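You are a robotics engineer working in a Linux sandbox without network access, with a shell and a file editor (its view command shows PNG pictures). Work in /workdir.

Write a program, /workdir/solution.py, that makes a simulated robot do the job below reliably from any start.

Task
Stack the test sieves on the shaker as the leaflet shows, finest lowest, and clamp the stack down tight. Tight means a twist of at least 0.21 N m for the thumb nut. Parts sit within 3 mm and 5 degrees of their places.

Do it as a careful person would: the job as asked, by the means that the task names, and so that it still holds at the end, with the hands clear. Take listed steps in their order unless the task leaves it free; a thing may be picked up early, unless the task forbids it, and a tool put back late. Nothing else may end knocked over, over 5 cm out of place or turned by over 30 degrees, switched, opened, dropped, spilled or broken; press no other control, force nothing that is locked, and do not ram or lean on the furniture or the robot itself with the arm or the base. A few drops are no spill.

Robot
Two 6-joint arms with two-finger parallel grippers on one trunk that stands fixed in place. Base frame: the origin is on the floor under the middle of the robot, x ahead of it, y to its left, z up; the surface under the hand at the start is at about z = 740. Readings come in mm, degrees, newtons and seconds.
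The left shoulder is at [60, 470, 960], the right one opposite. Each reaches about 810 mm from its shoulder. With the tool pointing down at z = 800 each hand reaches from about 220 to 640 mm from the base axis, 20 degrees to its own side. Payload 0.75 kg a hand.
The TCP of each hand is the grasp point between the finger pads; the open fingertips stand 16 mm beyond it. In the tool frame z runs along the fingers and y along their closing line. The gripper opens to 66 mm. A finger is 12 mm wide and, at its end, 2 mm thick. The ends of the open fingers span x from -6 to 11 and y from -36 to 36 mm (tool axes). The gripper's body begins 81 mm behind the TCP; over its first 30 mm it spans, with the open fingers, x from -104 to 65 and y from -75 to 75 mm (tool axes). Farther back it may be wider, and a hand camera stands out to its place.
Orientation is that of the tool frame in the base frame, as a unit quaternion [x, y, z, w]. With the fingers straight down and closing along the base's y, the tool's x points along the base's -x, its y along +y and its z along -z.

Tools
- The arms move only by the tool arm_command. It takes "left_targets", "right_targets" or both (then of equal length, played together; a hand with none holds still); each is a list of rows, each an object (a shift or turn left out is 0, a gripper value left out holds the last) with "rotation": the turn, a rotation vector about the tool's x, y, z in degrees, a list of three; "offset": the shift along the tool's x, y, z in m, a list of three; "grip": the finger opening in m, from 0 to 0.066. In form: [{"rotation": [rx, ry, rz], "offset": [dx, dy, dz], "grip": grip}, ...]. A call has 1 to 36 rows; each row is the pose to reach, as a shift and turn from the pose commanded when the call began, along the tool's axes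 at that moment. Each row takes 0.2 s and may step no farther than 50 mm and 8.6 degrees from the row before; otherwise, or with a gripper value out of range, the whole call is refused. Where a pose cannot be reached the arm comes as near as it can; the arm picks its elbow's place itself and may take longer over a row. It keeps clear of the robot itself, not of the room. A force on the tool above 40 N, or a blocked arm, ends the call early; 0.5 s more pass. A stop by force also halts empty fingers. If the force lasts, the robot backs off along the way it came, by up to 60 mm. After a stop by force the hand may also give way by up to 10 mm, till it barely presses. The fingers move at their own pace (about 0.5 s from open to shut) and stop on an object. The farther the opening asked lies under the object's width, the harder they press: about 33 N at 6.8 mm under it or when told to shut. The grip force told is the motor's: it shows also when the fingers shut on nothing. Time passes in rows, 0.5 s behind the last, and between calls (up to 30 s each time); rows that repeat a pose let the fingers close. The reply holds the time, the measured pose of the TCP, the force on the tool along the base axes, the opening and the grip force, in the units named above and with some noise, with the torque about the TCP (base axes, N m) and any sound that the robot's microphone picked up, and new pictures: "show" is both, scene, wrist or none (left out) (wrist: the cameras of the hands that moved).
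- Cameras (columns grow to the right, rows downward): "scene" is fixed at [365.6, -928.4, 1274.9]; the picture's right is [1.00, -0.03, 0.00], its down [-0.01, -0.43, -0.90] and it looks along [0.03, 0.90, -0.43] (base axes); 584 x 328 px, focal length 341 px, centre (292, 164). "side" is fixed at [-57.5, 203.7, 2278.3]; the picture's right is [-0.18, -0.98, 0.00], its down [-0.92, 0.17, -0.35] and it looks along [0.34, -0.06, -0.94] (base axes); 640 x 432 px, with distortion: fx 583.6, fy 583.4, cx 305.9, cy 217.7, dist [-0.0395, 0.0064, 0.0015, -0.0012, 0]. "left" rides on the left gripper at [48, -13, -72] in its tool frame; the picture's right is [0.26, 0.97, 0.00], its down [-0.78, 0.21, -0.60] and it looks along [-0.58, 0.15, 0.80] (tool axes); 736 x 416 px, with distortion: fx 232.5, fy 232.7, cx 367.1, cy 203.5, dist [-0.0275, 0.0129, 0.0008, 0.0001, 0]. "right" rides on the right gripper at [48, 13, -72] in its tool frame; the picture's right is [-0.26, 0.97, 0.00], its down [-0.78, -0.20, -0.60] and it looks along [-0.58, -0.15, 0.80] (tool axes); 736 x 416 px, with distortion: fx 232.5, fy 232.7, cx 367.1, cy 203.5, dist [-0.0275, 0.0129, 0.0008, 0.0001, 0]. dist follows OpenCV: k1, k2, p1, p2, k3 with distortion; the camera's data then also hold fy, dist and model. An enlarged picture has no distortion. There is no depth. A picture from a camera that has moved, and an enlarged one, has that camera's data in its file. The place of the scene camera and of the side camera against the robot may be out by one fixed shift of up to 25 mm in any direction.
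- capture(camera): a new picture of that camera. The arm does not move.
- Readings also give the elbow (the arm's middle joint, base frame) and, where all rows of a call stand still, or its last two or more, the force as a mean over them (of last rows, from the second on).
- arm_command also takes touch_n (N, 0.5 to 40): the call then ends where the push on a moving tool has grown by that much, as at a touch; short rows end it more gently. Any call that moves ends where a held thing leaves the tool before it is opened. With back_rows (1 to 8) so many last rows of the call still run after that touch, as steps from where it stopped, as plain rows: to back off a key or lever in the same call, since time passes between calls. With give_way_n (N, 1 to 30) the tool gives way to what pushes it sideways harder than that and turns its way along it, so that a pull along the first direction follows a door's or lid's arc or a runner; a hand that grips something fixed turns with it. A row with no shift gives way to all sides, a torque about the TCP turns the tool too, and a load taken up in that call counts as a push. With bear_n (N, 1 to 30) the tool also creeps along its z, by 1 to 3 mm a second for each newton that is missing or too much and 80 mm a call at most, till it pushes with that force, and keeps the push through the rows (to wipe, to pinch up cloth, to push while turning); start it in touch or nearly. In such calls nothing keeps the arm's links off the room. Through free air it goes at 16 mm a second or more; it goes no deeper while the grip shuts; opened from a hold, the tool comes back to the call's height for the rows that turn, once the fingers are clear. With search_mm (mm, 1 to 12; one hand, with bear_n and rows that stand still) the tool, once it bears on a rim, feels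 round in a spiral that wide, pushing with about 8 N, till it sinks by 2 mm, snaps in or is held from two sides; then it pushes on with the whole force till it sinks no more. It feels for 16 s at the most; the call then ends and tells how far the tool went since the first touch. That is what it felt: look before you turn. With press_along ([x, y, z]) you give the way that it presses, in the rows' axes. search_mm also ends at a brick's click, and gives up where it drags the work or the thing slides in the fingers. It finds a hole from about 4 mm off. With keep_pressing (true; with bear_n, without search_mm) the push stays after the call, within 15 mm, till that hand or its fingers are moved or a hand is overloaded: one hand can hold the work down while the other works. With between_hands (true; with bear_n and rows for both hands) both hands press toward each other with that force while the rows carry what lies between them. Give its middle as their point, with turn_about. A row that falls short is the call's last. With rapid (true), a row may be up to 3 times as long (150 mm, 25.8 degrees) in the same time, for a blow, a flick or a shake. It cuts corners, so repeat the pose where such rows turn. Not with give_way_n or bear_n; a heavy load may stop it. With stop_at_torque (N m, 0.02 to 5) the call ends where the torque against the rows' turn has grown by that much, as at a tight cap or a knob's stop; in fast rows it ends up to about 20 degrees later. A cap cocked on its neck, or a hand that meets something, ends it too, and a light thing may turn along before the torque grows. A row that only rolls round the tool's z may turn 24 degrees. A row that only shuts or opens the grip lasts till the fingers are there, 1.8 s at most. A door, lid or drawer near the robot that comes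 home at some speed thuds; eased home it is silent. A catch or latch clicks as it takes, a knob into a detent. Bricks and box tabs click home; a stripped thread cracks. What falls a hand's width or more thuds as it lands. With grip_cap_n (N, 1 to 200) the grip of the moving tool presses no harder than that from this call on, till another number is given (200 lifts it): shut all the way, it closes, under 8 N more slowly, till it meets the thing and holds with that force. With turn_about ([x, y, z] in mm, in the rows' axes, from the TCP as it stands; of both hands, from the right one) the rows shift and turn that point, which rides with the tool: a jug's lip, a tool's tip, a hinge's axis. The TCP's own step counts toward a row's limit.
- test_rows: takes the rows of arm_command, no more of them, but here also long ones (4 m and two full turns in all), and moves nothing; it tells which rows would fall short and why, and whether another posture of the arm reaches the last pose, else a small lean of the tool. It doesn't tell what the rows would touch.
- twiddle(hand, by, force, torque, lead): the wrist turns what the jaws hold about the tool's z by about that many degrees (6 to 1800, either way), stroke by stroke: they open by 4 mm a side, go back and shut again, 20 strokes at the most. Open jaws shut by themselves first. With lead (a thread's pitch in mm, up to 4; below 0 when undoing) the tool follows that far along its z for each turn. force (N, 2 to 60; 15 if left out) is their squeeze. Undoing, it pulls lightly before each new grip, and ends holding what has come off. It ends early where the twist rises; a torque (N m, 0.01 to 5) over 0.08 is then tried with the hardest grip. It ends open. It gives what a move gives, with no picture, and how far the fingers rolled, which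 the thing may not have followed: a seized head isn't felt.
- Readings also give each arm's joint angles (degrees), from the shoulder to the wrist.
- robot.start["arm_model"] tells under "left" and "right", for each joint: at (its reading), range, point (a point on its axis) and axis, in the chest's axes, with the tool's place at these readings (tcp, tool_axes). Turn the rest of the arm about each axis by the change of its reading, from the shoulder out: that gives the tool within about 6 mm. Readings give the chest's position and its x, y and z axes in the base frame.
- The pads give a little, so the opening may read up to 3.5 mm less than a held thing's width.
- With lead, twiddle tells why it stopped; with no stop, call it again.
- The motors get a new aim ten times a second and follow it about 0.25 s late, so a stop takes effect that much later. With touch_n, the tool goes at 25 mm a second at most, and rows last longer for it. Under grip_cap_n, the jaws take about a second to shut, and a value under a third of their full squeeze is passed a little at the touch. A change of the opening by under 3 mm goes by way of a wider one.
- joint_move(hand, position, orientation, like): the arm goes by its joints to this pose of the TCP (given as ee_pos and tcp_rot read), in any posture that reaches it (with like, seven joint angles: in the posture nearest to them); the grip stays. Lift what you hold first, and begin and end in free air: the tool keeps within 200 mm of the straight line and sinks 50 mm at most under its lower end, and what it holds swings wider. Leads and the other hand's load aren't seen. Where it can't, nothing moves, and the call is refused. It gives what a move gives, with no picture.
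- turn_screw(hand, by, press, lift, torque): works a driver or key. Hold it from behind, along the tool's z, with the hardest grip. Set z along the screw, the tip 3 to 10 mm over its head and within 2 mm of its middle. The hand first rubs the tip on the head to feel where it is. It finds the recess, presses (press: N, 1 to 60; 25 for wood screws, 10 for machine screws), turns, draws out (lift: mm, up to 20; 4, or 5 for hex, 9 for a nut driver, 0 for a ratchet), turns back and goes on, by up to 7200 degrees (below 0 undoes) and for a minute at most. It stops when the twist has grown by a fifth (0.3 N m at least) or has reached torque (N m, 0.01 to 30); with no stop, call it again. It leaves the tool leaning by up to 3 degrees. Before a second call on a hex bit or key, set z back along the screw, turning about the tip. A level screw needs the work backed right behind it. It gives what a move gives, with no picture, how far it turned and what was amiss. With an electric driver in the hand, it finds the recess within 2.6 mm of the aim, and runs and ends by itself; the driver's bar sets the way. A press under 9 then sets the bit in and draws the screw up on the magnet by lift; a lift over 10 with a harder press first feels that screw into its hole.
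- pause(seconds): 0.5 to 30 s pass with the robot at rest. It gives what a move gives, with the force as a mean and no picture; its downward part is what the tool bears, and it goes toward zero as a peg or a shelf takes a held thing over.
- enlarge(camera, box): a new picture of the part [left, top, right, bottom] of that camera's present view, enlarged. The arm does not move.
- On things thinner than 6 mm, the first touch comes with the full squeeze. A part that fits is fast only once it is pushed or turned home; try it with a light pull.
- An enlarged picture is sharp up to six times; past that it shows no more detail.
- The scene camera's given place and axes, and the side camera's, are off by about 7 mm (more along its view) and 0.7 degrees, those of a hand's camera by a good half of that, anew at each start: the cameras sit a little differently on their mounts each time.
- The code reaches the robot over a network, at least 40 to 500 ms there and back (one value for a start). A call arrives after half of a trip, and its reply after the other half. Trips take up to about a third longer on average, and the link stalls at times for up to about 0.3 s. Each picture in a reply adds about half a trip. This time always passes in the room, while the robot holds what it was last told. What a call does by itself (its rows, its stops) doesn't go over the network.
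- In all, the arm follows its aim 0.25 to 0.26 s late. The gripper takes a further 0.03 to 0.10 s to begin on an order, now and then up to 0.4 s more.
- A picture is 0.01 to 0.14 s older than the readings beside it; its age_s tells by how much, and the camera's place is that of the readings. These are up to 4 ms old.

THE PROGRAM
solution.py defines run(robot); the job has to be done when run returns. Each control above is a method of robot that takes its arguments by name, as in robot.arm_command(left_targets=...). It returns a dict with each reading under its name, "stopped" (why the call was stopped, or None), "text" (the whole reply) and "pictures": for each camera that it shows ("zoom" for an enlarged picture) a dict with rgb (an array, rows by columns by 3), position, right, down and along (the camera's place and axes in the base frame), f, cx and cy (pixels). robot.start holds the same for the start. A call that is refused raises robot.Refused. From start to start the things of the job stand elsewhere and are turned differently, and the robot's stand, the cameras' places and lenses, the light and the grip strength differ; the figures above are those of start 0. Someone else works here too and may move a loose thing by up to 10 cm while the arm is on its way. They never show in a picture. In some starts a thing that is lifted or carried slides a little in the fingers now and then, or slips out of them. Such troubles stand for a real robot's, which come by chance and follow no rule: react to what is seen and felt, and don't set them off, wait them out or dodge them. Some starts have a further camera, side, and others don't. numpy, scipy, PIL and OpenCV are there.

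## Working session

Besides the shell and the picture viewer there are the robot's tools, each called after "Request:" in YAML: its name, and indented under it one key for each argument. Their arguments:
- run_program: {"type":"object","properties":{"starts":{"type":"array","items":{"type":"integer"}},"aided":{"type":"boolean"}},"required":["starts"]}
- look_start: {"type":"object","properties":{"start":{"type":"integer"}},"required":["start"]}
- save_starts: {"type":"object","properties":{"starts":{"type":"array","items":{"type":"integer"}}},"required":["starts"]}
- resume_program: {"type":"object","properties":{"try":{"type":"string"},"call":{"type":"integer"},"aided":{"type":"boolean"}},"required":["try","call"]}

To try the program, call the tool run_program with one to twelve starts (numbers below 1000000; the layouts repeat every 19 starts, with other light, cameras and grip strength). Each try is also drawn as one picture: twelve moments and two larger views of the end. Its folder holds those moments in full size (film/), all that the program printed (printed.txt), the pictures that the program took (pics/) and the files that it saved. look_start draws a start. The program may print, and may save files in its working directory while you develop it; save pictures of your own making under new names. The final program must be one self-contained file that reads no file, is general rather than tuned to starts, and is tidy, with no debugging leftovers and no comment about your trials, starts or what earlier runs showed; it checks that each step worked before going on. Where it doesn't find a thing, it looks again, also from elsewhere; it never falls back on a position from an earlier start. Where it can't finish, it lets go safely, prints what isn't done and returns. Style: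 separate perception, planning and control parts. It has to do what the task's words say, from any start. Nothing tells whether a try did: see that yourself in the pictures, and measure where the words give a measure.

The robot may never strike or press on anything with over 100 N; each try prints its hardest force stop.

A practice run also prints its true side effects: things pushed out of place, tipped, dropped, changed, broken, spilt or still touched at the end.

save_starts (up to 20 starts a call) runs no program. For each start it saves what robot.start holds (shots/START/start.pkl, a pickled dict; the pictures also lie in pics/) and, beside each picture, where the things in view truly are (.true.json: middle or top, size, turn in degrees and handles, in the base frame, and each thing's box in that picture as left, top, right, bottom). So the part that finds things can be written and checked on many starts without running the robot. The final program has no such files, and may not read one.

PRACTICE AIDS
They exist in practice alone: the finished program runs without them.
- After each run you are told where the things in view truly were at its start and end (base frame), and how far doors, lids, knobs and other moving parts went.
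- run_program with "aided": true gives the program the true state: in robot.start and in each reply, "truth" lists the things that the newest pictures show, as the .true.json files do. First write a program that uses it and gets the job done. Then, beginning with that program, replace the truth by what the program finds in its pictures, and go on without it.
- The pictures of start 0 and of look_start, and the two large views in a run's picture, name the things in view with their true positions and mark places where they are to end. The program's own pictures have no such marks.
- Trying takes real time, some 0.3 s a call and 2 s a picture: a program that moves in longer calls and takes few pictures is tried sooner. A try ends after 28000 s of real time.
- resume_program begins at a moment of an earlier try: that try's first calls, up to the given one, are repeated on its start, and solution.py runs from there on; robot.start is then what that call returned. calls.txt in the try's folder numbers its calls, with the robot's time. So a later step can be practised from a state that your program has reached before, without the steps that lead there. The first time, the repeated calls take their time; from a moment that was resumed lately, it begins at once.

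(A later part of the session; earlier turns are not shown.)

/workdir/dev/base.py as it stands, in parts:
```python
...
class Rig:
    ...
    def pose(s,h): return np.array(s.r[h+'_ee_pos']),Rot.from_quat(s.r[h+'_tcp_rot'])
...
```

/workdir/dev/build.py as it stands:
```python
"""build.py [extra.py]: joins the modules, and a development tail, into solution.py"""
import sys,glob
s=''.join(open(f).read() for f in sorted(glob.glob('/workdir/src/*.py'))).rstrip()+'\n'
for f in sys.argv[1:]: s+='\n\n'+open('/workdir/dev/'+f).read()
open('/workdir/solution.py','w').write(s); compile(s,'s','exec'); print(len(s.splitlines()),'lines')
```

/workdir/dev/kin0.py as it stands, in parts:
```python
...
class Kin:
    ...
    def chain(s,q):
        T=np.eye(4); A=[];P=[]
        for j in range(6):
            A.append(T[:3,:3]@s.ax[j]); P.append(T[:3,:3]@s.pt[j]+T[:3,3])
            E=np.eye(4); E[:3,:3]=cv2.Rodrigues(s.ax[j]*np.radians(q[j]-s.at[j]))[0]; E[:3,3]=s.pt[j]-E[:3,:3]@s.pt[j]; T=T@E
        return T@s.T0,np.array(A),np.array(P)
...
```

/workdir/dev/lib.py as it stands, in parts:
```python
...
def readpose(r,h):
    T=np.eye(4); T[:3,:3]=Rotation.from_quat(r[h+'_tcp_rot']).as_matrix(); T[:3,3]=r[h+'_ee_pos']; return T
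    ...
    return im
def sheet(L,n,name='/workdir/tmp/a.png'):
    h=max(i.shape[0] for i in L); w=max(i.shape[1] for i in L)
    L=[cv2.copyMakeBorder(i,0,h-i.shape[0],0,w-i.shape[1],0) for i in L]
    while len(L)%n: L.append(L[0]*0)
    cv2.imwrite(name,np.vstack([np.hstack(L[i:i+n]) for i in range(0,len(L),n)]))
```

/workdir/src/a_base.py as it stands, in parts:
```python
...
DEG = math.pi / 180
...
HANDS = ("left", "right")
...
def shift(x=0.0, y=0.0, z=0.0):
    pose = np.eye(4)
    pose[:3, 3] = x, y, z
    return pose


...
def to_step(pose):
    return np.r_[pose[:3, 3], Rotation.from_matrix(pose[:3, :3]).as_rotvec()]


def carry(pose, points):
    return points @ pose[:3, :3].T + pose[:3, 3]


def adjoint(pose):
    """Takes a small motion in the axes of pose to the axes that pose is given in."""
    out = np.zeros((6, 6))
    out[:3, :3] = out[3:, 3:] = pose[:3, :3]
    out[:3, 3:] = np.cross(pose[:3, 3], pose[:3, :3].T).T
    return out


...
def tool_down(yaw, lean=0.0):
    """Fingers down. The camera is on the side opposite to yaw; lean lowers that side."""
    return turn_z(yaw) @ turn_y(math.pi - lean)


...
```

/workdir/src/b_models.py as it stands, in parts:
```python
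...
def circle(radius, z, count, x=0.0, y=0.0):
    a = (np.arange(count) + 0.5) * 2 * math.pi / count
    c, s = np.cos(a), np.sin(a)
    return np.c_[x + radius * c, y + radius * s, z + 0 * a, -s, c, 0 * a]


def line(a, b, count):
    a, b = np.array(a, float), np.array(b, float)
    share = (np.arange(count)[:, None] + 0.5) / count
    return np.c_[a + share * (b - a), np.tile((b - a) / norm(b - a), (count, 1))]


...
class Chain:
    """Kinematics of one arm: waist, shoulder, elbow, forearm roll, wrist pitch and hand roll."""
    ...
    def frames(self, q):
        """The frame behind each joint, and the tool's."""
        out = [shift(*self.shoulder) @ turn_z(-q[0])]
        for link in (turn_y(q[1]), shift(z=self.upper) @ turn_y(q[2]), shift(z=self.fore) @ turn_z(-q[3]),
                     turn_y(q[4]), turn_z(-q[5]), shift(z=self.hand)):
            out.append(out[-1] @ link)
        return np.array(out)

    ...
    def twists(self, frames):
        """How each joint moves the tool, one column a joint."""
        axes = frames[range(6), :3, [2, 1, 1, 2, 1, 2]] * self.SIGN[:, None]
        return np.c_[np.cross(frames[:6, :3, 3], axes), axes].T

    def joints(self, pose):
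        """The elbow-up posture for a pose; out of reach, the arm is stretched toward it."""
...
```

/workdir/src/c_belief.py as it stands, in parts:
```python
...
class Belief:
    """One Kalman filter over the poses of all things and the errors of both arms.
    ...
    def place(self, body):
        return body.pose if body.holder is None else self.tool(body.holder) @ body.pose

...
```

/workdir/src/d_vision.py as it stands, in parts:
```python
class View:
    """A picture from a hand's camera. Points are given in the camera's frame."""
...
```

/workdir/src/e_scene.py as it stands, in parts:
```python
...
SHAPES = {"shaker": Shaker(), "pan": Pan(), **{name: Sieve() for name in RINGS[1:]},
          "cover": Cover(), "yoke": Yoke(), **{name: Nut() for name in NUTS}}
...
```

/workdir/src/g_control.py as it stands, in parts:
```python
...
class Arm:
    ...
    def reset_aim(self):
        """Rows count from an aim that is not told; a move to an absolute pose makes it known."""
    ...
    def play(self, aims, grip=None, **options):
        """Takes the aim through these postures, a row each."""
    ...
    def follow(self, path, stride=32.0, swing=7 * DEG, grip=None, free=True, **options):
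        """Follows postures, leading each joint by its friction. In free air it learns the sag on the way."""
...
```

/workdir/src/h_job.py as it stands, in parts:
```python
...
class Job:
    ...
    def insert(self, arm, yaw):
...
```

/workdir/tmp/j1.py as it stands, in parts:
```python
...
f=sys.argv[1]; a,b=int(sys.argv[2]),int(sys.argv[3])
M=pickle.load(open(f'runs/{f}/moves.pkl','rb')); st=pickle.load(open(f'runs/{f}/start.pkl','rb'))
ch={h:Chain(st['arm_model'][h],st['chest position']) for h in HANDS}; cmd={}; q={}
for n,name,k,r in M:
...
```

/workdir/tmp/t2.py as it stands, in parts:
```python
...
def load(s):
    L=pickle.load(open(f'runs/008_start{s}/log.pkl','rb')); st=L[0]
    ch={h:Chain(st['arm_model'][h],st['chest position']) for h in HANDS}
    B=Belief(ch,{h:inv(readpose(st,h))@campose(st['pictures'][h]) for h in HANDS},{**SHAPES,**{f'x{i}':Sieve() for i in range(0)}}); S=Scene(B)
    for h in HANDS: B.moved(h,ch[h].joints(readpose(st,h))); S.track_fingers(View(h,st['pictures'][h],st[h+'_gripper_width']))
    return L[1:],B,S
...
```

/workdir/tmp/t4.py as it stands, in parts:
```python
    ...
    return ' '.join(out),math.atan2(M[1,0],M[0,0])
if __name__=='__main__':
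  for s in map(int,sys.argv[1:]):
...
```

```bash
cd /workdir && cat > dev/snap.py <<'E'
"""loads a saved look"""
from lib import *
class FakeChain(Chain):
    def __init__(s,d): s.__dict__.update(d)
def belief_of(S):
    B=Belief({h:FakeChain(S['chains'][h]) for h in HANDS},S['mounts'],SHAPES); B.errors=S['errors']; B.postures=S['postures']; B.cov=S['cov']
    for n,d in S['bodies'].items(): B.bodies[n].__dict__.update(d)
    return B
def snap(f,n):
    d=pickle.load(open(f'/workdir/runs/{f}/s{n:03d}.pkl','rb')); B=belief_of(d['state'])
    v=View(d['hand'],dict(rgb=cv2.imdecode(d['png'],1),f=d['f'][0],fy=d['f'][1],cx=d['c'][0]+.5,cy=d['c'][1]+.5,dist=d['dist']),d['opening'])
    return v,B,d
def sixs(T): s=to_step(T); return np.r_[s[:3],s[3:]/DEG]
E
python - <<'E'
import sys; sys.path.insert(0,'dev')
from snap import *
for n in range(8,16):
    v,B,d=snap('009_start0',n); t=[t for t in d['truth'] if t['name']=='catch pan']
    print(n,carry(B.place(B.bodies['pan']),np.array([0,0,-12.])),B.bodies['shaker'].pose[:3,3],t)
print(d['truth'])
E
python - <<'E'
import pickle
M=pickle.load(open('/workdir/runs/009_start0/moves.pkl','rb'))
for n,name,k,r in M:
    if 28<=n<=64: print(n,r['left_ee_pos'],r['left_wrist_force'],r['left_ft_torque'])
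print(M[-1][3]['text'])
E
```

```text
8 [417.18 399.79 751.97] [497.32  93.05 785.5 ] [{'name': 'catch pan', 'centre': [408.0, 396.0, 752.0], 'size': [77.0, 77.0, 24.0], 'yaw': 129.0, 'tilt': 0, 'foot_top_z': [740.0, 764.0]}]
9 [415.93 400.22 772.68] [497.03  93.19 785.5 ] [{'name': 'catch pan', 'centre': [408.0, 395.0, 773.0], 'size': [77.0, 77.0, 24.0], 'yaw': 128.0, 'tilt': 1, 'foot_top_z': [760.0, 786.0]}]
10 [496.93  97.88 818.68] [497.02  93.23 785.5 ] [{'name': 'catch pan', 'centre': [491.0, 96.0, 819.0], 'size': [77.0, 77.0, 24.0], 'yaw': 8.0, 'tilt': 1, 'foot_top_z': [806.0, 831.0]}]
11 [496.43  92.4  807.69] [497.02  93.23 785.5 ] [{'name': 'catch pan', 'centre': [491.0, 90.0, 807.0], 'size': [77.0, 77.0, 24.0], 'yaw': 8.0, 'tilt': 2, 'foot_top_z': [793.0, 820.0]}]
12 [494.76  93.11 808.31] [496.62  93.59 785.5 ] [{'name': 'catch pan', 'centre': [489.0, 90.0, 808.0], 'size': [77.0, 77.0, 24.0], 'yaw': 7.0, 'tilt': 2, 'foot_top_z': [794.0, 822.0]}]
13 [493.9   95.78 808.59] [496.59  93.82 785.5 ] [{'name': 'catch pan', 'centre': [488.0, 93.0, 808.0], 'size': [77.0, 77.0, 24.0], 'yaw': 8.0, 'tilt': 1, 'foot_top_z': [796.0, 821.0]}]
14 [494.91  94.62 807.05] [496.59  93.82 785.5 ] [{'name': 'catch pan', 'centre': [489.0, 92.0, 807.0], 'size': [77.0, 77.0, 24.0], 'yaw': 8.0, 'tilt': 1, 'foot_top_z': [794.0, 819.0]}]
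15 [496.59  93.82 798.  ] [496.59  93.82 785.5 ] [{'name': 'catch pan', 'centre': [490.0, 90.0, 798.0], 'size': [77.0, 77.0, 24.0], 'yaw': 8.0, 'tilt': 0, 'foot_top_z': [786.0, 810.0]}]
[{'name': 'catch pan', 'centre': [490.0, 90.0, 798.0], 'size': [77.0, 77.0, 24.0], 'yaw': 8.0, 'tilt': 0, 'foot_top_z': [786.0, 810.0]}, {'name': 'test sieve', 'centre': [492.0, -106.0, 752.0], 'size': [77.0, 77.0, 24.0], 'yaw': -23.0, 'tilt': 0, 'foot_top_z': [740.0, 764.0]}, {'name': 'test sieve', 'centre': [334.0, 263.0, 752.0], 'size': [77.0, 77.0, 24.0], 'yaw': -137.0, 'tilt': 0, 'foot_top_z': [740.0, 764.0]}, {'name': 'test sieve', 'centre': [561.0, -237.0, 752.0], 'size': [77.0, 77.0, 24.0], 'yaw': 145.0, 'tilt': 0, 'foot_top_z': [740.0, 764.0]}, {'name': 'test sieve', 'centre': [585.0, 254.0, 752.0], 'size': [77.0, 77.0, 24.0], 'yaw': -15.0, 'tilt': 0, 'foot_top_z': [740.0, 764.0]}, {'name': 'test sieve', 'centre': [380.0, -232.0, 752.0], 'size': [77.0, 77.0, 24.0], 'yaw': 4.0, 'tilt': 0, 'foot_top_z': [740.0, 764.0]}, {'name': 'test sieve', 'centre': [461.0, 272.0, 752.0], 'size': [77.0, 77.0, 24.0], 'yaw': -30.0, 'tilt': 0, 'foot_top_z': [740.0, 764.0]}, {'name': 'test sieve', 'centre': [341.0, 77.0, 752.0], 'size': [77.0, 77.0, 24.0], 'yaw': -62.0, 'tilt': 0, 'foot_top_z': [740.0, 764.0]}, {'name': 'sieve cover', 'centre': [550.0, 438.0, 753.0], 'size': [77.0, 77.0, 27.0], 'yaw': 21.0, 'tilt': 0, 'foot_top_z': [740.0, 767.0]}, {'name': 'clamp yoke', 'centre': [444.0, -385.0, 747.0], 'size': [190.0, 24.0, 14.0], 'yaw': 144.0, 'tilt': 0, 'foot_top_z': [740.0, 754.0]}, {'name': 'thumb nut', 'centre': [621.0, 72.0, 749.0], 'size': [32.0, 32.0, 18.0], 'yaw': -150.0, 'tilt': 0, 'foot_top_z': [740.0, 758.0]}, {'name': 'thumb nut', 'centre': [302.0, -266.0, 749.0], 'size': [32.0, 32.0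, 18.0], 'yaw': -118.0, 'tilt': 0, 'foot_top_z': [740.0, 758.0]}]
28 [413.1, 359.7, 793.7] [1.7, -0.5, -5.9] [-0.09, -0.13, -0.03]
30 [457.6, 120.4, 837.3] [-9.6, 9.7, -0.3] [0.0, -0.1, 0.08]
32 [457.4, 115.9, 823.8] [2.1, -0.9, 2.2] [0.01, 0.14, -0.07]
34 [456.6, 116.5, 822.2] [0.4, -1.1, 0.9] [-0.02, -0.09, 0.06]
35 [455.6, 117.9, 821.9] [6.5, -5.9, -3.3] [-0.04, 0.03, 0.07]
36 [455.2, 117.1, 821.2] [8.7, -6.9, -3.9] [0.05, -0.05, -0.07]
37 [454.8, 116.1, 822.4] [9.0, -7.5, -4.5] [0.06, -0.01, 0.08]
38 [454.4, 115.7, 823.7] [6.3, -5.0, -4.8] [0.02, 0.11, -0.05]
39 [455.9, 116.5, 826.0] [6.5, -6.3, -3.6] [-0.05, 0.06, 0.12]
40 [456.9, 117.1, 826.4] [-3.4, 4.3, -0.6] [-0.02, -0.07, -0.03]
41 [455.6, 115.9, 825.0] [5.3, -3.5, 1.3] [0.13, 0.1, -0.05]
43 [457.1, 116.4, 829.4] [-9.8, 8.3, 0.1] [-0.05, -0.09, 0.08]
44 [456.7, 115.4, 826.5] [-7.8, 7.0, 1.0] [0.04, -0.02, 0.06]
45 [457.2, 114.6, 826.3] [-2.8, 1.7, 1.6] [0.06, 0.07, -0.07]
46 [455.7, 116.8, 822.2] [6.3, -6.4, 3.1] [0.0, 0.03, -0.1]
47 [455.7, 117.1, 822.1] [9.8, -8.5, -3.6] [-0.15, -0.11, 0.05]
48 [455.7, 117.4, 822.4] [8.5, -9.5, -4.1] [-0.07, -0.14, 0.04]
49 [454.5, 117.8, 825.3] [10.7, -10.6, -3.8] [0.09, 0.06, 0.04]
50 [454.7, 117.7, 827.0] [-7.2, 8.0, 0.6] [0.06, 0.15, -0.07]
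52 [456.0, 116.8, 825.2] [-10.0, 8.7, 1.1] [0.04, 0.11, -0.03]
53 [457.9, 114.8, 824.6] [1.9, -0.9, 0.4] [0.13, 0.03, 0.1]
54 [455.9, 116.1, 826.2] [-8.8, 8.6, 0.8] [-0.03, -0.07, -0.11]
55 [456.9, 115.3, 825.6] [-10.9, 8.8, 0.4] [0.0, -0.06, -0.1]
56 [457.0, 115.1, 825.4] [-8.3, 7.6, 0.9] [0.13, 0.08, -0.07]
57 [457.1, 115.2, 822.3] [3.5, -3.4, 1.3] [0.14, 0.06, -0.09]
58 [456.1, 116.6, 822.3] [10.7, -9.7, -4.2] [-0.14, -0.02, 0.0]
59 [455.9, 116.7, 824.9] [11.6, -11.3, -3.5] [0.13, 0.08, 0.07]
61 [456.2, 116.1, 826.1] [7.3, -7.1, -4.4] [0.06, 0.17, -0.07]
62 [456.9, 115.2, 820.1] [1.9, -2.5, 2.1] [0.15, 0.09, 0.05]
63 [456.3, 116.0, 816.5] [4.4, -4.4, 1.0] [0.11, 0.07, 0.06]
64 [455.9, 116.1, 847.9] [-0.2, -0.5, -4.9] [-0.12, -0.07, 0.11]
time: 125.1
left_ee_pos: [395.4, 99.9, 874.7]
left_tcp_rot: [-0.706, 0.707, 0.03, -0.041]
left_wrist_force: [7.6, -9.3, -0.7]
left_ft_torque: [0.1, -0.11, -0.11]
left_gripper_width: 0.0
left_grasp_force: 26.2
left_joint angles: [45.9, 36.3, 0.0, 71.7, 5.0, 75.4, 134.4]
left_elbow: [216.5, 308.4, 1166.9]
right_ee_pos: [315.6, -430.5, 1085.7]
right_tcp_rot: [0.021, 1.0, -0.007, 0.007]
right_wrist_force: [1.6, 0.1, 2.0]
right_ft_torque: [-0.05, 0.07, -0.07]
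right_gripper_width: 19.5
right_grasp_force: 0.0
right_joint angles: [9.5, -19.3, 0.0, 105.0, -0.9, 93.6, 11.8]
right_elbow: [17.9, -474.6, 1264.5]
left joints allow a turn about the tool's z of: [310.0, -40.0]
chest position: [0.0, 0.1, 960.0]
chest axes: [[1.0, -0.0001, 0.0001], [0.0001, 1.0, 0.0], [-0.0001, 0.0, 1.0]]
stopped in row 15 (left hand): the held thing left the tool; the commanded pose is now the measured one
```

```bash
cd /workdir && cat > dev/x3.py <<'E'
def main(robot):
    job=Job(robot); arm=job.arms['left']; arm.reset_aim(); out=[]
    arm.follow([arm.chain.joints(shift(520,300,1050)@tool_down(0,15*DEG))])
    arm.follow([arm.chain.joints(shift(555,300,900)@tool_down(0))])
    def rec(tag): out.append((tag,arm.aim.copy(),{k:v for k,v in G['last'].items() if k!='pictures'}))
    rec('start')
    for i in range(6): arm.play([arm.aim]); rec('zero')
    for i in range(4): robot.pause(seconds=2); rec('pause')
    for j in (1,2,4,0,3):
        for d in [1]*12+[-1]*16+[1]*6:
            a=arm.aim.copy(); a[j]+=d*0.2*DEG; arm.play([a]); rec('j%d'%j)
    pickle.dump(out,open('x3.pkl','wb'))
E
python dev/build.py spy.py x3.py
```

```text
1567 lines
```

Request:
run_program:
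  starts: [0]

```text
start 0: the program ran to its end; ended at 153 s after 183 calls; force stops 0; side effects: none; picture: runs/010_start0/film.png
truly, at the start (base frame, mm): catch pan middle [408.0, 396.0, 752.0], turned 129.0 degrees; test sieve middle [492.0, -106.0, 752.0], turned -23.0 degrees; test sieve middle [334.0, 263.0, 752.0], turned -137.0 degrees; test sieve middle [561.0, -237.0, 752.0], turned 145.0 degrees; test sieve middle [585.0, 254.0, 752.0], turned -15.0 degrees; test sieve middle [380.0, -232.0, 752.0], turned 4.0 degrees; test sieve middle [461.0, 272.0, 752.0], turned -30.0 degrees; test sieve middle [341.0, 77.0, 752.0], turned -62.0 degrees; sieve cover middle [550.0, 438.0, 753.0], turned 21.0 degrees; clamp yoke middle [444.0, -385.0, 747.0], turned 144.0 degrees; thumb nut middle [621.0, 72.0, 749.0], turned -150.0 degrees; thumb nut middle [302.0, -266.0, 749.0], turned -118.0 degrees
truly, at the end (base frame, mm): catch pan middle [408.0, 396.0, 752.0], turned 129.0 degrees; test sieve middle [492.0, -106.0, 752.0], turned -23.0 degrees; test sieve middle [334.0, 263.0, 752.0], turned -137.0 degrees; test sieve middle [561.0, -237.0, 752.0], turned 145.0 degrees; test sieve middle [585.0, 254.0, 752.0], turned -15.0 degrees; test sieve middle [380.0, -232.0, 752.0], turned 4.0 degrees; test sieve middle [461.0, 272.0, 752.0], turned -30.0 degrees; test sieve middle [341.0, 77.0, 752.0], turned -62.0 degrees; sieve cover middle [550.0, 438.0, 753.0], turned 21.0 degrees; clamp yoke middle [444.0, -385.0, 747.0], turned 144.0 degrees; thumb nut middle [621.0, 72.0, 749.0], turned -150.0 degrees; thumb nut middle [302.0, -266.0, 749.0], turned -118.0 degrees; sieve leaflet middle [810.0, 441.0, 873.0], turned -101.0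 degrees
```

```bash
cd /workdir && cat > tmp/j2.py <<'E'
import sys; sys.path.insert(0,'dev')
from lib import *
f=sys.argv[1]; O=pickle.load(open(f'runs/{f}/x3.pkl','rb')); st=pickle.load(open(f'runs/{f}/start.pkl','rb')); h='left'
ch=Chain(st['arm_model'][h],st['chest position']); off=np.array([0,11.31,-11.31,0,0,0])
def est(r):
    q=(np.delete(r[h+'_joint angles'],2)+off)*DEG; fr=ch.frames(q); J=adjoint(inv(fr[-1]))@ch.twists(fr); e=to_step(inv(fr[-1])@readpose(r,h))
    W=1/np.array([.05]*3+[.033*DEG]*3); A=J*W[:,None]
    return q+np.linalg.solve(A.T@A+np.eye(6)/(.035*DEG)**2,A.T@(e*W))
Q=np.array([est(r) for t,a,r in O])/DEG; A=np.array([a for t,a,r in O])/DEG; print(Q[0])
im=np.full((1200,1400,3),255,np.uint8)
for j in range(6):
    y0=100+200*j
    for v in np.arange(-2,2.1,.5): cv2.line(im,(0,int(y0-40*v)),(1400,int(y0-40*v)),(225,225,225) if v%1 else (190,190,190))
    c=Q[:,j].mean(); lag=(A-Q)[:,j].mean()
    for D,col in((A[:,j]-c-lag,(255,0,0)),(Q[:,j]-c,(0,0,255))):
        P=np.c_[10+7.6*np.arange(len(D)),y0-40*D].astype(np.int32); cv2.polylines(im,[P],False,col)
        for p in P: cv2.circle(im,tuple(map(int,p)),2,col,-1)
    cv2.putText(im,'j%d lag %.2f'%(j,lag),(5,y0-70),0,.6,(0,0,0),1)
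cv2.imwrite('tmp/a.png',im)
for i in list(range(0,80)): print(O[i][0],O[i][2]['time'],A[i]-Q[i],O[i][2]['left_wrist_force'],O[i][2]['left_ft_torque'])
E
python tmp/j2.py 010_start0
```

```text
[19.02 48.95 53.05  0.09 77.93 18.79]
start 5.0 [-0.32 -0.37 -1.07  0.18 -0.04 -0.16] [-12.0, 3.4, -0.9] [0.1, 0.07, 0.1]
zero 5.7 [-0.28 -0.42 -1.03  0.18 -0.03 -0.1 ] [-11.2, 2.4, -0.5] [0.08, 0.07, 0.11]
zero 6.5 [-0.28 -0.44 -1.    0.18 -0.02 -0.1 ] [-11.8, 3.3, -0.4] [0.11, 0.11, 0.1]
zero 7.3 [-0.28 -0.47 -0.97  0.18 -0.04 -0.1 ] [-10.7, 3.3, 0.9] [0.1, 0.12, 0.07]
zero 8.1 [-0.27 -0.47 -0.95  0.18 -0.04 -0.09] [-10.8, 2.4, -0.5] [0.06, 0.05, 0.07]
zero 8.8 [-0.27 -0.48 -0.94  0.2   0.01 -0.1 ] [-9.5, 2.8, 0.0] [0.08, 0.07, 0.07]
zero 9.6 [-0.27 -0.48 -0.93  0.2   0.02 -0.09] [-9.4, 1.9, -0.4] [0.04, 0.06, 0.06]
pause 12.2 [-0.22 -0.51 -0.86  0.14  0.01 -0.06] [-7.5, 1.7, -0.1] [0.06, 0.06, 0.04]
pause 14.8 [-0.2  -0.57 -0.76  0.13 -0.02 -0.11] [-7.0, 2.2, 0.2] [0.06, 0.1, 0.1]
pause 17.3 [-0.19 -0.58 -0.76  0.15  0.03 -0.11] [-6.1, 1.4, 0.5] [0.06, 0.03, 0.05]
pause 19.9 [-0.21 -0.58 -0.73  0.15  0.04 -0.12] [-6.8, 1.8, -0.1] [0.03, 0.07, 0.08]
j1 20.7 [-0.19 -0.49 -0.67  0.05 -0.16 -0.1 ] [-8.6, 2.0, 0.4] [0.08, 0.06, 0.04]
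j1 21.4 [-0.15 -0.38 -0.66  0.03  0.16 -0.02] [-3.9, 1.7, 1.6] [0.08, 0.09, 0.06]
j1 22.2 [-0.14 -0.68 -0.63  0.07 -0.23  0.04] [-12.1, 3.9, -0.4] [-0.11, -0.02, 0.0]
j1 23.0 [-0.14 -0.48 -0.58  0.05  0.05 -0.02] [-2.1, 0.3, 1.9] [0.06, 0.1, 0.06]
j1 23.8 [-0.14 -0.57 -0.54 -0.19 -0.21  0.01] [-9.4, 3.3, -0.3] [0.04, -0.12, 0.11]
j1 24.5 [-0.13 -0.36 -0.56 -0.21 -0.12  0.12] [-2.4, 0.9, 1.1] [0.1, 0.08, 0.09]
j1 25.4 [-0.13 -0.4  -0.55 -0.23  0.07  0.12] [-6.8, 2.3, -0.1] [-0.01, -0.1, 0.07]
j1 26.2 [-0.13 -0.53 -0.49 -0.15 -0.22  0.11] [-5.6, 1.2, 0.9] [-0.05, 0.13, 0.07]
j1 27.0 [-0.11 -0.3  -0.54 -0.16  0.09  0.13] [-1.6, -0.5, 2.7] [-0.01, 0.13, 0.06]
j1 27.8 [-0.15 -0.61 -0.47 -0.1  -0.13  0.1 ] [-8.0, 3.0, 0.2] [-0.07, -0.13, 0.06]
j1 28.5 [-0.13 -0.44 -0.51 -0.13  0.04  0.12] [-3.3, 1.2, 2.1] [-0.03, 0.16, 0.03]
j1 29.3 [-0.14 -0.87 -0.31 -0.05 -0.38  0.1 ] [-11.7, 3.4, -0.1] [-0.08, -0.1, 0.07]
j1 30.1 [-0.09 -1.08 -0.26 -0.04 -0.42  0.13] [-7.9, 2.2, -1.1] [0.01, -0.04, 0.06]
j1 30.9 [-0.08 -1.27 -0.28 -0.05 -0.1   0.18] [2.4, -1.0, -0.3] [-0.05, 0.13, 0.07]
j1 31.6 [-0.08 -1.47 -0.25 -0.01 -0.22  0.17] [-3.1, 0.3, -1.2] [-0.09, -0.07, 0.07]
j1 32.4 [-0.03 -1.66 -0.25 -0.05 -0.43  0.2 ] [-2.9, 0.2, -1.8] [-0.04, 0.0, 0.04]
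j1 33.2 [-0.02 -1.86 -0.24 -0.06 -0.59  0.21] [-3.1, 0.6, -2.4] [-0.08, -0.08, 0.01]
j1 34.1 [-0.02 -2.05 -0.2  -0.21 -0.57  0.23] [1.7, -1.5, -1.9] [0.08, 0.1, 0.07]
j1 34.9 [-0.03 -2.18 -0.24  0.05 -0.21  0.19] [8.1, -1.9, -2.2] [-0.02, 0.13, -0.01]
j1 35.6 [-0.03 -2.37 -0.18  0.05 -0.26  0.19] [5.5, -2.1, -3.4] [-0.1, -0.07, -0.01]
j1 36.4 [-0.05 -2.03 -0.24  0.11 -0.05  0.18] [11.9, -4.8, -1.4] [0.1, 0.06, 0.02]
j1 37.2 [-0.04 -2.25 -0.15  0.09 -0.24  0.18] [5.2, -2.2, -3.5] [-0.01, -0.12, 0.03]
j1 38.0 [-0.03 -2.39 -0.16  0.07 -0.35  0.19] [6.3, -1.7, -2.6] [-0.01, -0.13, 0.06]
j1 38.9 [-0.03 -2.11 -0.23  0.07 -0.03  0.19] [14.1, -4.9, -1.8] [0.11, 0.13, 0.02]
j1 39.7 [-0.01 -2.18 -0.33  0.08 -0.05  0.2 ] [8.2, -3.3, -3.0] [0.0, -0.11, 0.04]
j1 40.5 [ 0.02 -2.37 -0.28  0.05 -0.37  0.22] [3.8, -2.2, -3.6] [-0.01, -0.13, 0.05]
j1 41.3 [-0.01 -2.17 -0.27  0.08 -0.23  0.2 ] [9.1, -3.7, -2.7] [0.11, 0.09, 0.02]
j1 42.0 [-0.   -2.37 -0.24  0.07 -0.34  0.2 ] [4.2, -1.0, -3.0] [-0.02, -0.09, -0.02]
j1 42.8 [ 0.01 -2.13 -0.27  0.03 -0.22  0.22] [8.9, -2.6, -1.9] [0.09, 0.12, 0.0]
j1 43.6 [-0.01 -1.9  -0.31  0.01  0.09  0.21] [9.3, -2.4, -0.8] [0.08, 0.09, -0.03]
j1 44.4 [-0.02 -1.69 -0.45  0.06 -0.22  0.2 ] [-1.4, 0.8, -2.9] [0.02, -0.1, -0.03]
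j1 45.1 [-0.02 -1.46 -0.46  0.06 -0.24  0.2 ] [1.3, -0.5, -0.5] [0.1, 0.11, -0.02]
j1 45.9 [-0.01 -1.27 -0.44  0.03 -0.11  0.2 ] [-1.8, 0.1, -0.4] [0.06, 0.08, -0.01]
j1 46.7 [ 0.   -1.11 -0.33  0.03 -0.07  0.21] [-3.1, 1.3, -0.9] [0.0, -0.08, 0.0]
j2 47.5 [ 0.01 -1.07 -0.2   0.01  0.17  0.21] [5.2, -2.6, 1.5] [0.05, 0.08, -0.04]
j2 48.3 [ 0.   -1.03 -0.28 -0.07  0.19  0.22] [6.2, -2.2, 2.2] [0.05, -0.01, 0.02]
j2 49.0 [-0.02 -1.04 -0.37  0.12  0.17  0.19] [3.4, -0.7, 0.3] [-0.09, -0.1, -0.05]
j2 49.8 [-0.   -1.04 -0.2  -0.02  0.03  0.21] [1.4, -0.9, -0.2] [0.07, -0.12, 0.02]
j2 50.7 [-0.01 -1.01 -0.43 -0.02  0.08  0.21] [0.3, -0.1, 0.0] [0.03, -0.08, -0.01]
j2 51.5 [-0.01 -0.98 -0.28 -0.07  0.08  0.22] [5.4, -1.9, 1.8] [0.09, 0.1, 0.01]
j2 52.2 [-0.01 -1.02 -0.16 -0.21  0.08  0.23] [4.6, -2.2, 0.9] [0.04, -0.03, 0.08]
j2 53.0 [-0.02 -1.01 -0.15  0.01 -0.04  0.2 ] [6.5, -1.5, 1.0] [-0.04, 0.05, -0.03]
j2 53.8 [-0.01 -0.97 -0.44 -0.02  0.17  0.21] [7.5, -2.0, 1.3] [-0.02, 0.15, -0.02]
j2 54.6 [-0.01 -0.96 -0.44 -0.13  0.05  0.22] [6.1, -1.9, 0.1] [0.08, 0.05, 0.04]
j2 55.5 [-0.03 -0.99 -0.47 -0.08  0.19  0.21] [6.9, -3.1, 0.9] [0.13, 0.03, 0.06]
j2 56.2 [-0.02 -0.98 -0.41 -0.21 -0.03  0.17] [-1.1, 0.5, 0.0] [0.02, -0.1, 0.05]
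j2 57.0 [ 0.01 -0.99 -0.54 -0.24 -0.32  0.19] [-9.9, 2.5, -1.7] [0.01, -0.09, 0.06]
j2 57.8 [ 0.02 -1.01 -0.73 -0.22 -0.15  0.19] [-0.8, 0.9, -0.2] [-0.02, 0.12, 0.04]
j2 58.5 [ 0.02 -1.02 -0.87 -0.22 -0.19  0.19] [-9.3, 2.4, -2.2] [-0.08, -0.1, 0.02]
j2 59.3 [ 0.01 -1.01 -0.82 -0.24 -0.28  0.19] [-6.3, 1.8, -1.3] [-0.07, -0.02, 0.05]
j2 60.1 [ 0.01 -1.   -0.71 -0.26 -0.36  0.19] [-8.6, 3.4, -0.9] [-0.07, -0.01, 0.0]
j2 60.9 [ 0.02 -1.04 -0.73 -0.22 -0.25  0.19] [-7.9, 2.1, -1.3] [-0.08, -0.06, -0.01]
j2 61.7 [ 0.   -1.03 -0.65 -0.24 -0.34  0.18] [-9.2, 2.2, -1.5] [0.0, 0.01, 0.01]
j2 62.5 [ 0.01 -1.04 -0.73 -0.24 -0.36  0.19] [-7.7, 2.8, -1.7] [-0.06, 0.03, 0.02]
j2 63.2 [ 0.03 -1.09 -0.62 -0.25 -0.41  0.19] [-7.9, 2.4, -0.8] [-0.04, 0.04, 0.02]
j2 64.0 [ 0.02 -1.09 -0.77 -0.23 -0.35  0.19] [-8.2, 2.2, -1.4] [-0.02, 0.13, 0.03]
j2 64.8 [ 0.03 -1.08 -0.85 -0.13  0.13  0.25] [-2.5, 1.4, -0.9] [-0.04, 0.11, -0.01]
j2 65.5 [ 0.03 -1.09 -0.96 -0.13  0.04  0.25] [-7.9, 2.4, -2.2] [-0.12, -0.09, -0.01]
j2 66.3 [ 0.01 -1.1  -0.52 -0.1  -0.4   0.23] [-8.6, 2.1, -1.3] [-0.09, -0.05, -0.01]
j2 67.1 [ 0.03 -1.1  -0.52 -0.11 -0.32  0.24] [-8.1, 2.8, -1.4] [-0.13, -0.09, 0.02]
j2 67.9 [ 0.03 -1.11 -0.69 -0.09 -0.26  0.24] [-4.2, 1.7, -1.2] [-0.02, 0.12, 0.01]
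j2 68.7 [ 0.03 -1.15 -0.34 -0.11 -0.47  0.24] [-10.4, 3.4, -2.1] [-0.11, -0.11, 0.05]
j2 69.4 [ 0.04 -1.13 -0.17 -0.13 -0.23  0.24] [1.6, -0.6, 1.9] [-0.04, 0.14, -0.01]
j2 70.2 [ 0.04 -1.09 -0.37 -0.11  0.18  0.25] [7.3, -2.4, 0.2] [-0.02, 0.18, -0.03]
j2 71.0 [ 0.03 -1.12 -0.23  0.08 -0.21  0.22] [-3.8, 1.5, -1.0] [-0.08, -0.08, -0.06]
j2 71.8 [ 0.03 -1.1  -0.06  0.08 -0.23  0.22] [0.6, -1.6, 1.0] [-0.04, 0.07, -0.05]
j2 72.5 [ 0.02 -1.09  0.07 -0.05 -0.22  0.23] [-0.3, -0.3, 1.1] [0.0, -0.13, 0.0]
j2 73.3 [ 0.01 -1.1  -0.35 -0.03  0.1   0.22] [6.4, -2.5, 1.5] [0.09, 0.08, 0.03]
j4 74.1 [ 0.06 -1.11 -0.34 -0.14 -0.    0.2 ] [-0.2, -0.4, -0.2] [0.01, -0.14, -0.01]
```

View /workdir/tmp/a.png

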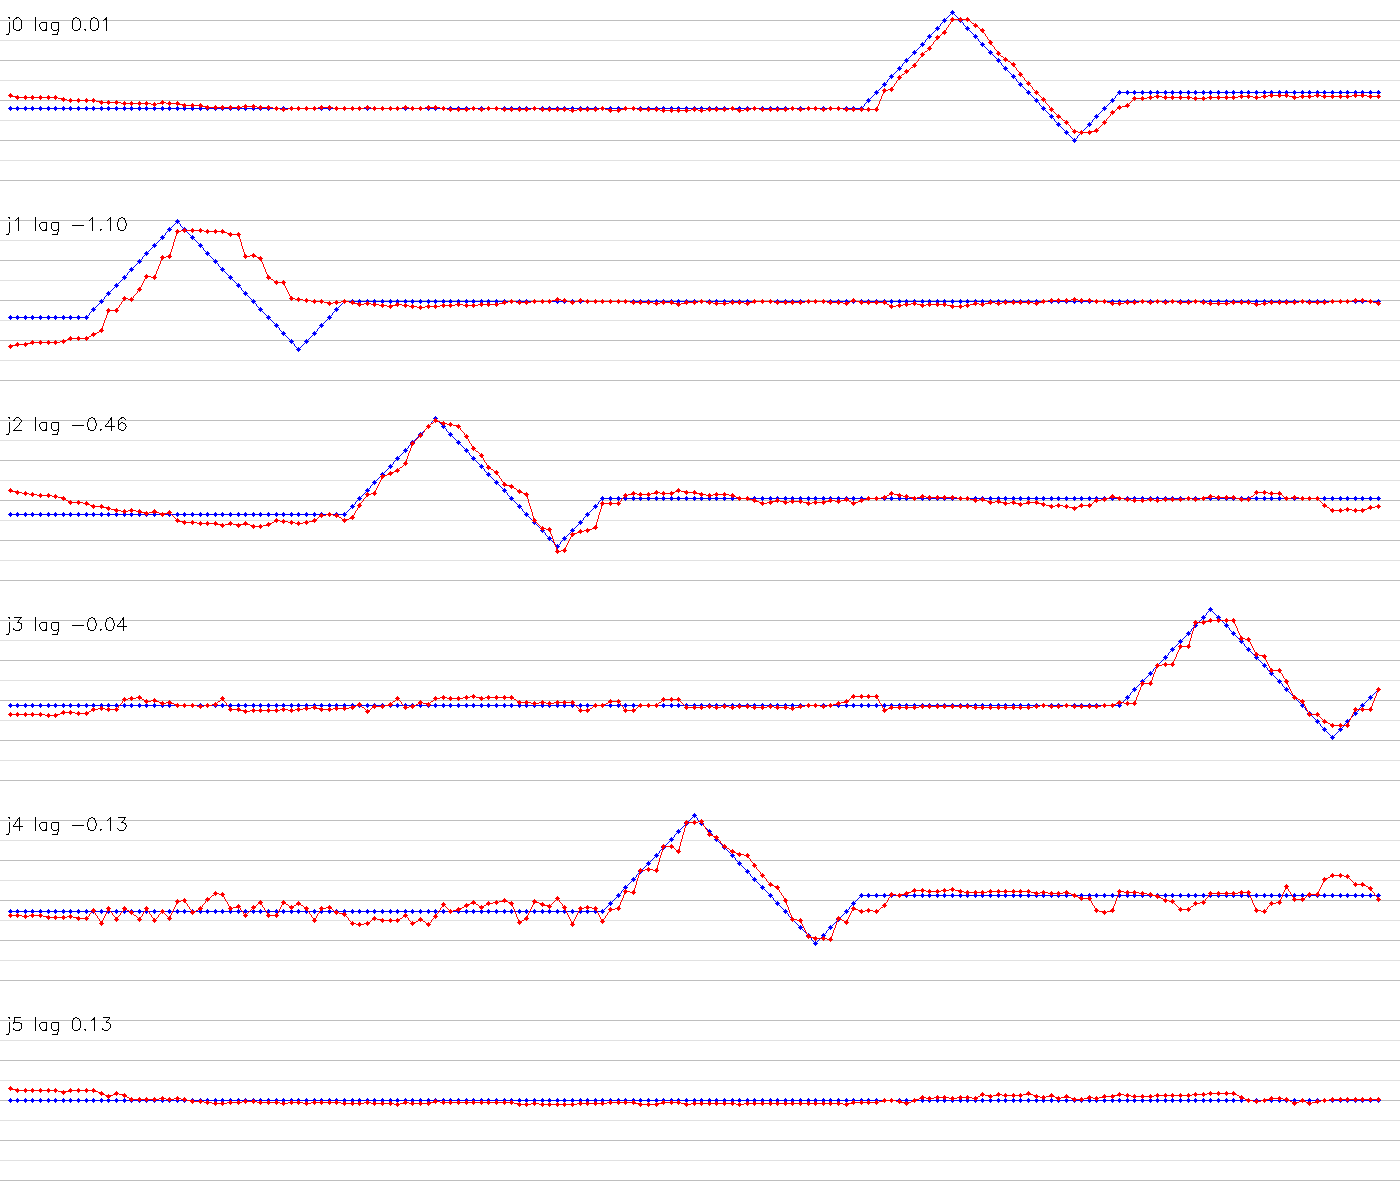

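```bash
cd /workdir && cat > dev/x3.py <<'E'
def main(robot):
    job=Job(robot); arm=job.arms['left']; arm.reset_aim(); out=[]
    arm.follow([arm.chain.joints(shift(520,300,1050)@tool_down(0,15*DEG))])
    arm.follow([arm.chain.joints(shift(555,300,900)@tool_down(0))])
    def rec(tag): out.append((tag,arm.aim.copy(),{k:v for k,v in G['last'].items() if k!='pictures'}))
    rec('start')
    for j in (1,2,4,3):
        for d in [1]*10+[-1]*14+[1]*4:
            arm.aim[j]+=d*0.2*DEG; arm.reset_aim(); rec('m%d'%j)
    for d in [1,-1]*4+[.05,-.05]*4+[.25]*8:
        a=arm.aim.copy(); a[1]+=d*0.2*DEG; arm.play([a]); rec('alt')
    for j in (1,2):
      for d in [1]*10+[-1]*14:
        a=arm.aim.copy(); a[j]+=d*0.2*DEG; arm.play(list(np.linspace(arm.aim,a,6)[1:])); rec('slow')
    pickle.dump(out,open('x3.pkl','wb'))
E
python dev/build.py spy.py x3.py; sed -i 's/^for i in list(range(0,80)).*/for i in range(int(sys.argv[2]),int(sys.argv[3])): print(O[i][0],O[i][2]["time"],A[i]-Q[i])/' tmp/j2.py
```

```text
1570 lines
```

Request:
run_program:
  starts: [0]

```text
start 0: the program ran to its end; ended at 187 s after 187 calls; force stops 0; side effects: none; picture: runs/011_start0/film.png
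truly, at the start (base frame, mm): catch pan middle [408.0, 396.0, 752.0], turned 129.0 degrees; test sieve middle [492.0, -106.0, 752.0], turned -23.0 degrees; test sieve middle [334.0, 263.0, 752.0], turned -137.0 degrees; test sieve middle [561.0, -237.0, 752.0], turned 145.0 degrees; test sieve middle [585.0, 254.0, 752.0], turned -15.0 degrees; test sieve middle [380.0, -232.0, 752.0], turned 4.0 degrees; test sieve middle [461.0, 272.0, 752.0], turned -30.0 degrees; test sieve middle [341.0, 77.0, 752.0], turned -62.0 degrees; sieve cover middle [550.0, 438.0, 753.0], turned 21.0 degrees; clamp yoke middle [444.0, -385.0, 747.0], turned 144.0 degrees; thumb nut middle [621.0, 72.0, 749.0], turned -150.0 degrees; thumb nut middle [302.0, -266.0, 749.0], turned -118.0 degrees
truly, at the end (base frame, mm): catch pan middle [408.0, 396.0, 752.0], turned 129.0 degrees; test sieve middle [492.0, -106.0, 752.0], turned -23.0 degrees; test sieve middle [334.0, 263.0, 752.0], turned -137.0 degrees; test sieve middle [561.0, -237.0, 752.0], turned 145.0 degrees; test sieve middle [585.0, 254.0, 752.0], turned -15.0 degrees; test sieve middle [380.0, -232.0, 752.0], turned 4.0 degrees; test sieve middle [461.0, 272.0, 752.0], turned -30.0 degrees; test sieve middle [341.0, 77.0, 752.0], turned -62.0 degrees; sieve cover middle [550.0, 438.0, 753.0], turned 21.0 degrees; clamp yoke middle [444.0, -385.0, 747.0], turned 144.0 degrees; thumb nut middle [621.0, 72.0, 749.0], turned -150.0 degrees; thumb nut middle [302.0, -266.0, 749.0], turned -118.0 degrees; sieve leaflet middle [810.0, 441.0, 873.0], turned -101.0 degrees
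```

```bash
cd /workdir && python tmp/j2.py 011_start0 0 30; tail -3 runs/011_start0/log.txt | cut -c1-300
```

```text
[19.02 48.92 53.02  0.2  77.93 18.83]
start 5.0 [-0.31 -0.34 -1.05  0.06 -0.04 -0.21]
m1 5.7 [-0.12 -0.35 -0.84 -0.17  0.16  0.12]
m1 6.5 [-0.07 -0.5  -0.77 -0.04 -0.16  0.13]
m1 7.3 [-0.09 -0.37 -0.79 -0.07  0.14  0.13]
m1 8.1 [-0.11 -0.79 -0.33  0.06 -0.54  0.1 ]
m1 8.8 [-0.08 -0.59 -0.37  0.01  0.12  0.12]
m1 9.6 [-0.11 -0.58 -0.44  0.08 -0.21  0.1 ]
m1 10.4 [-0.09 -0.59 -0.37  0.07 -0.15  0.11]
m1 11.2 [-0.09 -0.36 -0.44  0.07  0.2   0.11]
m1 11.9 [-0.09 -0.46 -0.56  0.11  0.22  0.11]
m1 12.7 [-0.1  -0.41 -0.53 -0.14  0.18  0.13]
m1 13.5 [-0.09 -0.71 -0.52 -0.15 -0.11  0.19]
m1 14.3 [-0.08 -0.91 -0.52 -0.15 -0.17  0.19]
m1 15.1 [-0.07 -1.14 -0.47 -0.16 -0.24  0.2 ]
m1 15.8 [-0.07 -1.28 -0.57 -0.16  0.09  0.2 ]
m1 16.6 [-0.07 -1.53 -0.48 -0.15 -0.2   0.19]
m1 17.4 [-0.06 -1.72 -0.39 -0.04  0.    0.19]
m1 18.2 [-0.08 -1.92 -0.38  0.01 -0.01  0.17]
m1 18.9 [-0.02 -2.1  -0.37 -0.05 -0.34  0.21]
m1 19.7 [-0.04 -1.91 -0.42 -0.03  0.19  0.2 ]
m1 20.5 [-0.04 -2.1  -0.42 -0.03  0.18  0.2 ]
m1 21.3 [-0.03 -2.29 -0.34 -0.03 -0.25  0.2 ]
m1 22.1 [-0.02 -2.02 -0.46 -0.08  0.09  0.21]
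m1 22.8 [-0.02 -2.12 -0.44 -0.08  0.05  0.21]
m1 23.6 [-0.03 -2.32 -0.38 -0.06 -0.33  0.2 ]
m1 24.4 [-0.03 -2.09 -0.38 -0.05 -0.31  0.2 ]
m1 25.2 [-0.02 -1.89 -0.37 -0.06  0.08  0.21]
m1 25.9 [-0.02 -1.65 -0.38 -0.04  0.1   0.21]
m1 26.7 [-0.04 -1.44 -0.34 -0.03 -0.24  0.19]
m2 27.5 [-0.03 -1.37 -0.24 -0.06 -0.1   0.21]
[187 186s] END cpu 0
```

View /workdir/tmp/a.png

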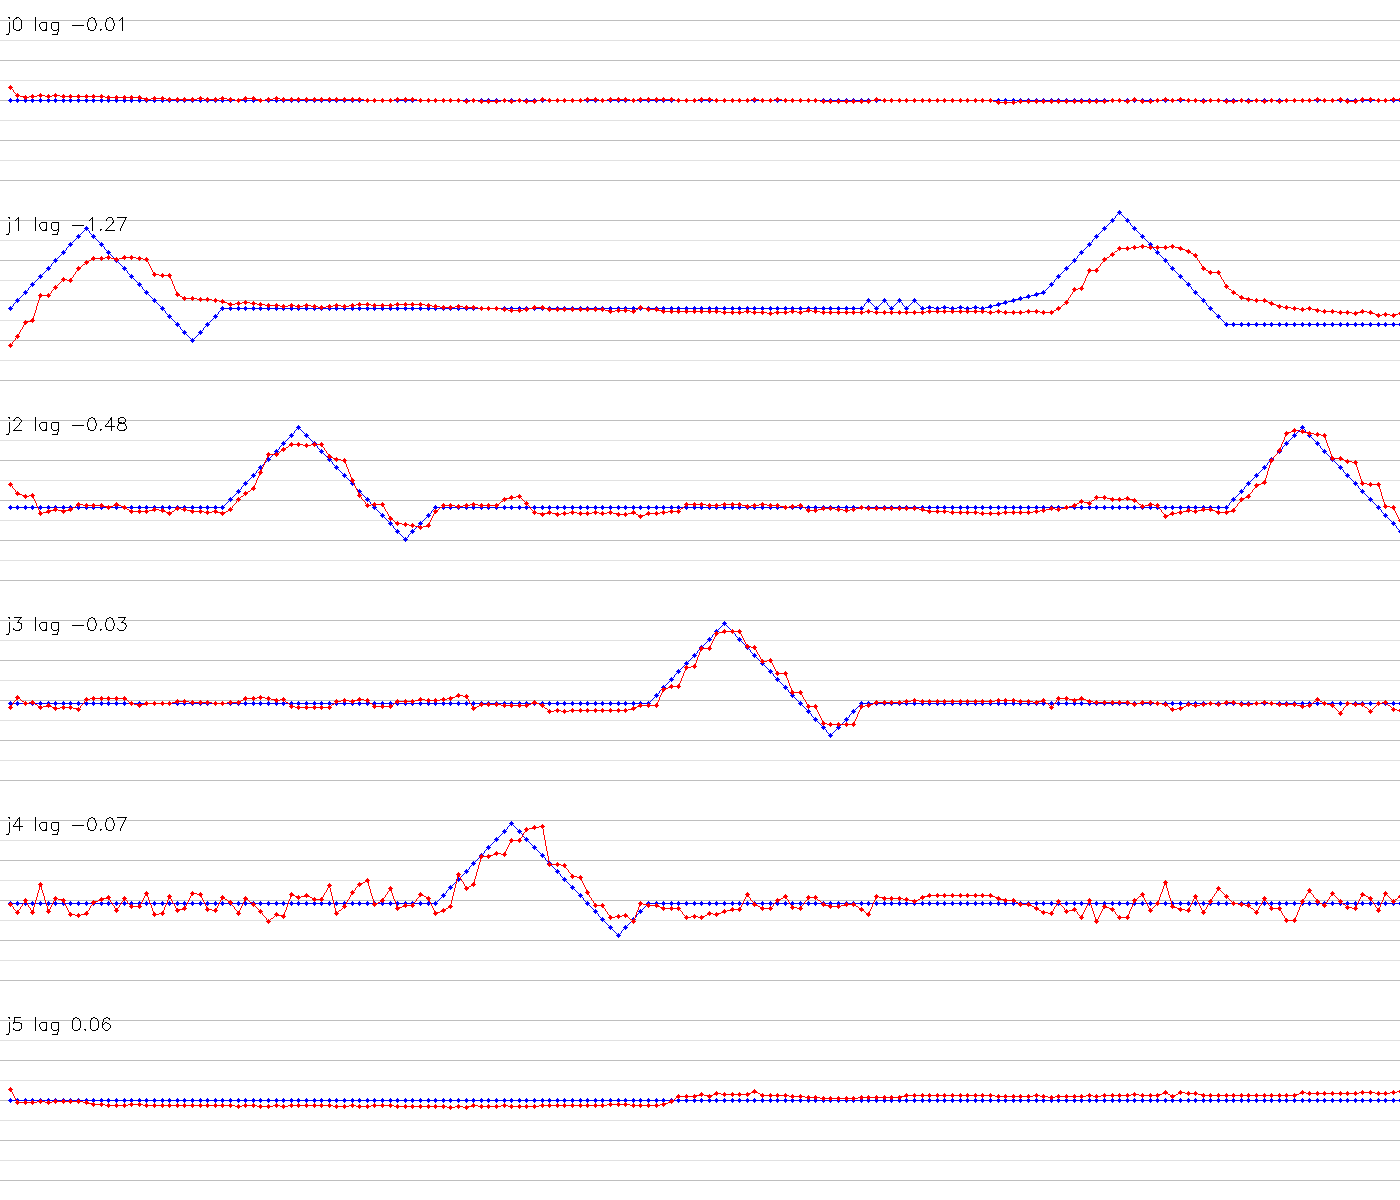

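```bash
cd /workdir && ls runs/005_start0/*.pkl runs/006_start0/*.pkl runs/007_start0/*.pkl; cat > tmp/j3.py <<'E'
import sys; sys.path.insert(0,'dev')
from lib import *
st=pickle.load(open(f'runs/010_start0/start.pkl','rb')); h='left'
ch=Chain(st['arm_model'][h],st['chest position']); off=np.array([0,11.31,-11.31,0,0,0])
def est(r):
    q=(np.delete(r[h+'_joint angles'],2)+off)*DEG; fr=ch.frames(q); J=adjoint(inv(fr[-1]))@ch.twists(fr); e=to_step(inv(fr[-1])@readpose(r,h))
    W=1/np.array([.05]*3+[.033*DEG]*3); A=J*W[:,None]
    return q+np.linalg.solve(A.T@A+np.eye(6)/(.035*DEG)**2,A.T@(e*W))
def plot(A,Q,k=40):
    im=np.full((1200,1400,3),255,np.uint8); dx=1380/len(A)
    for j in range(6):
        y0=100+200*j
        for v in np.arange(-2,2.1,.5): cv2.line(im,(0,int(y0-k*v)),(1400,int(y0-k*v)),(225,225,225) if v%1 else (190,190,190))
        c=Q[:,j].mean(); lag=(A-Q)[:,j].mean()
        for D,col in((A[:,j]-c-lag,(255,0,0)),(Q[:,j]-c,(0,0,255))):
            P=np.c_[10+dx*np.arange(len(D)),y0-k*D].astype(np.int32); cv2.polylines(im,[P],False,col)
            for p in P: cv2.circle(im,tuple(map(int,p)),2,col,-1)
        cv2.putText(im,'j%d lag %.2f'%(j,lag),(5,y0-70),0,.6,(0,0,0),1)
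    cv2.imwrite('tmp/a.png',im)
if __name__=='__main__':
    O=[o for o in pickle.load(open('runs/005_start0/moves.pkl','rb')) if o[1]=='step']
    plot(np.array([ch.joints(o[2]) for o in O])/DEG,np.array([est(o[4]) for o in O])/DEG)
E
python tmp/j3.py
```

```text
runs/005_start0/log.pkl
runs/005_start0/moves.pkl
runs/006_start0/log.pkl
runs/007_start0/log.pkl
```

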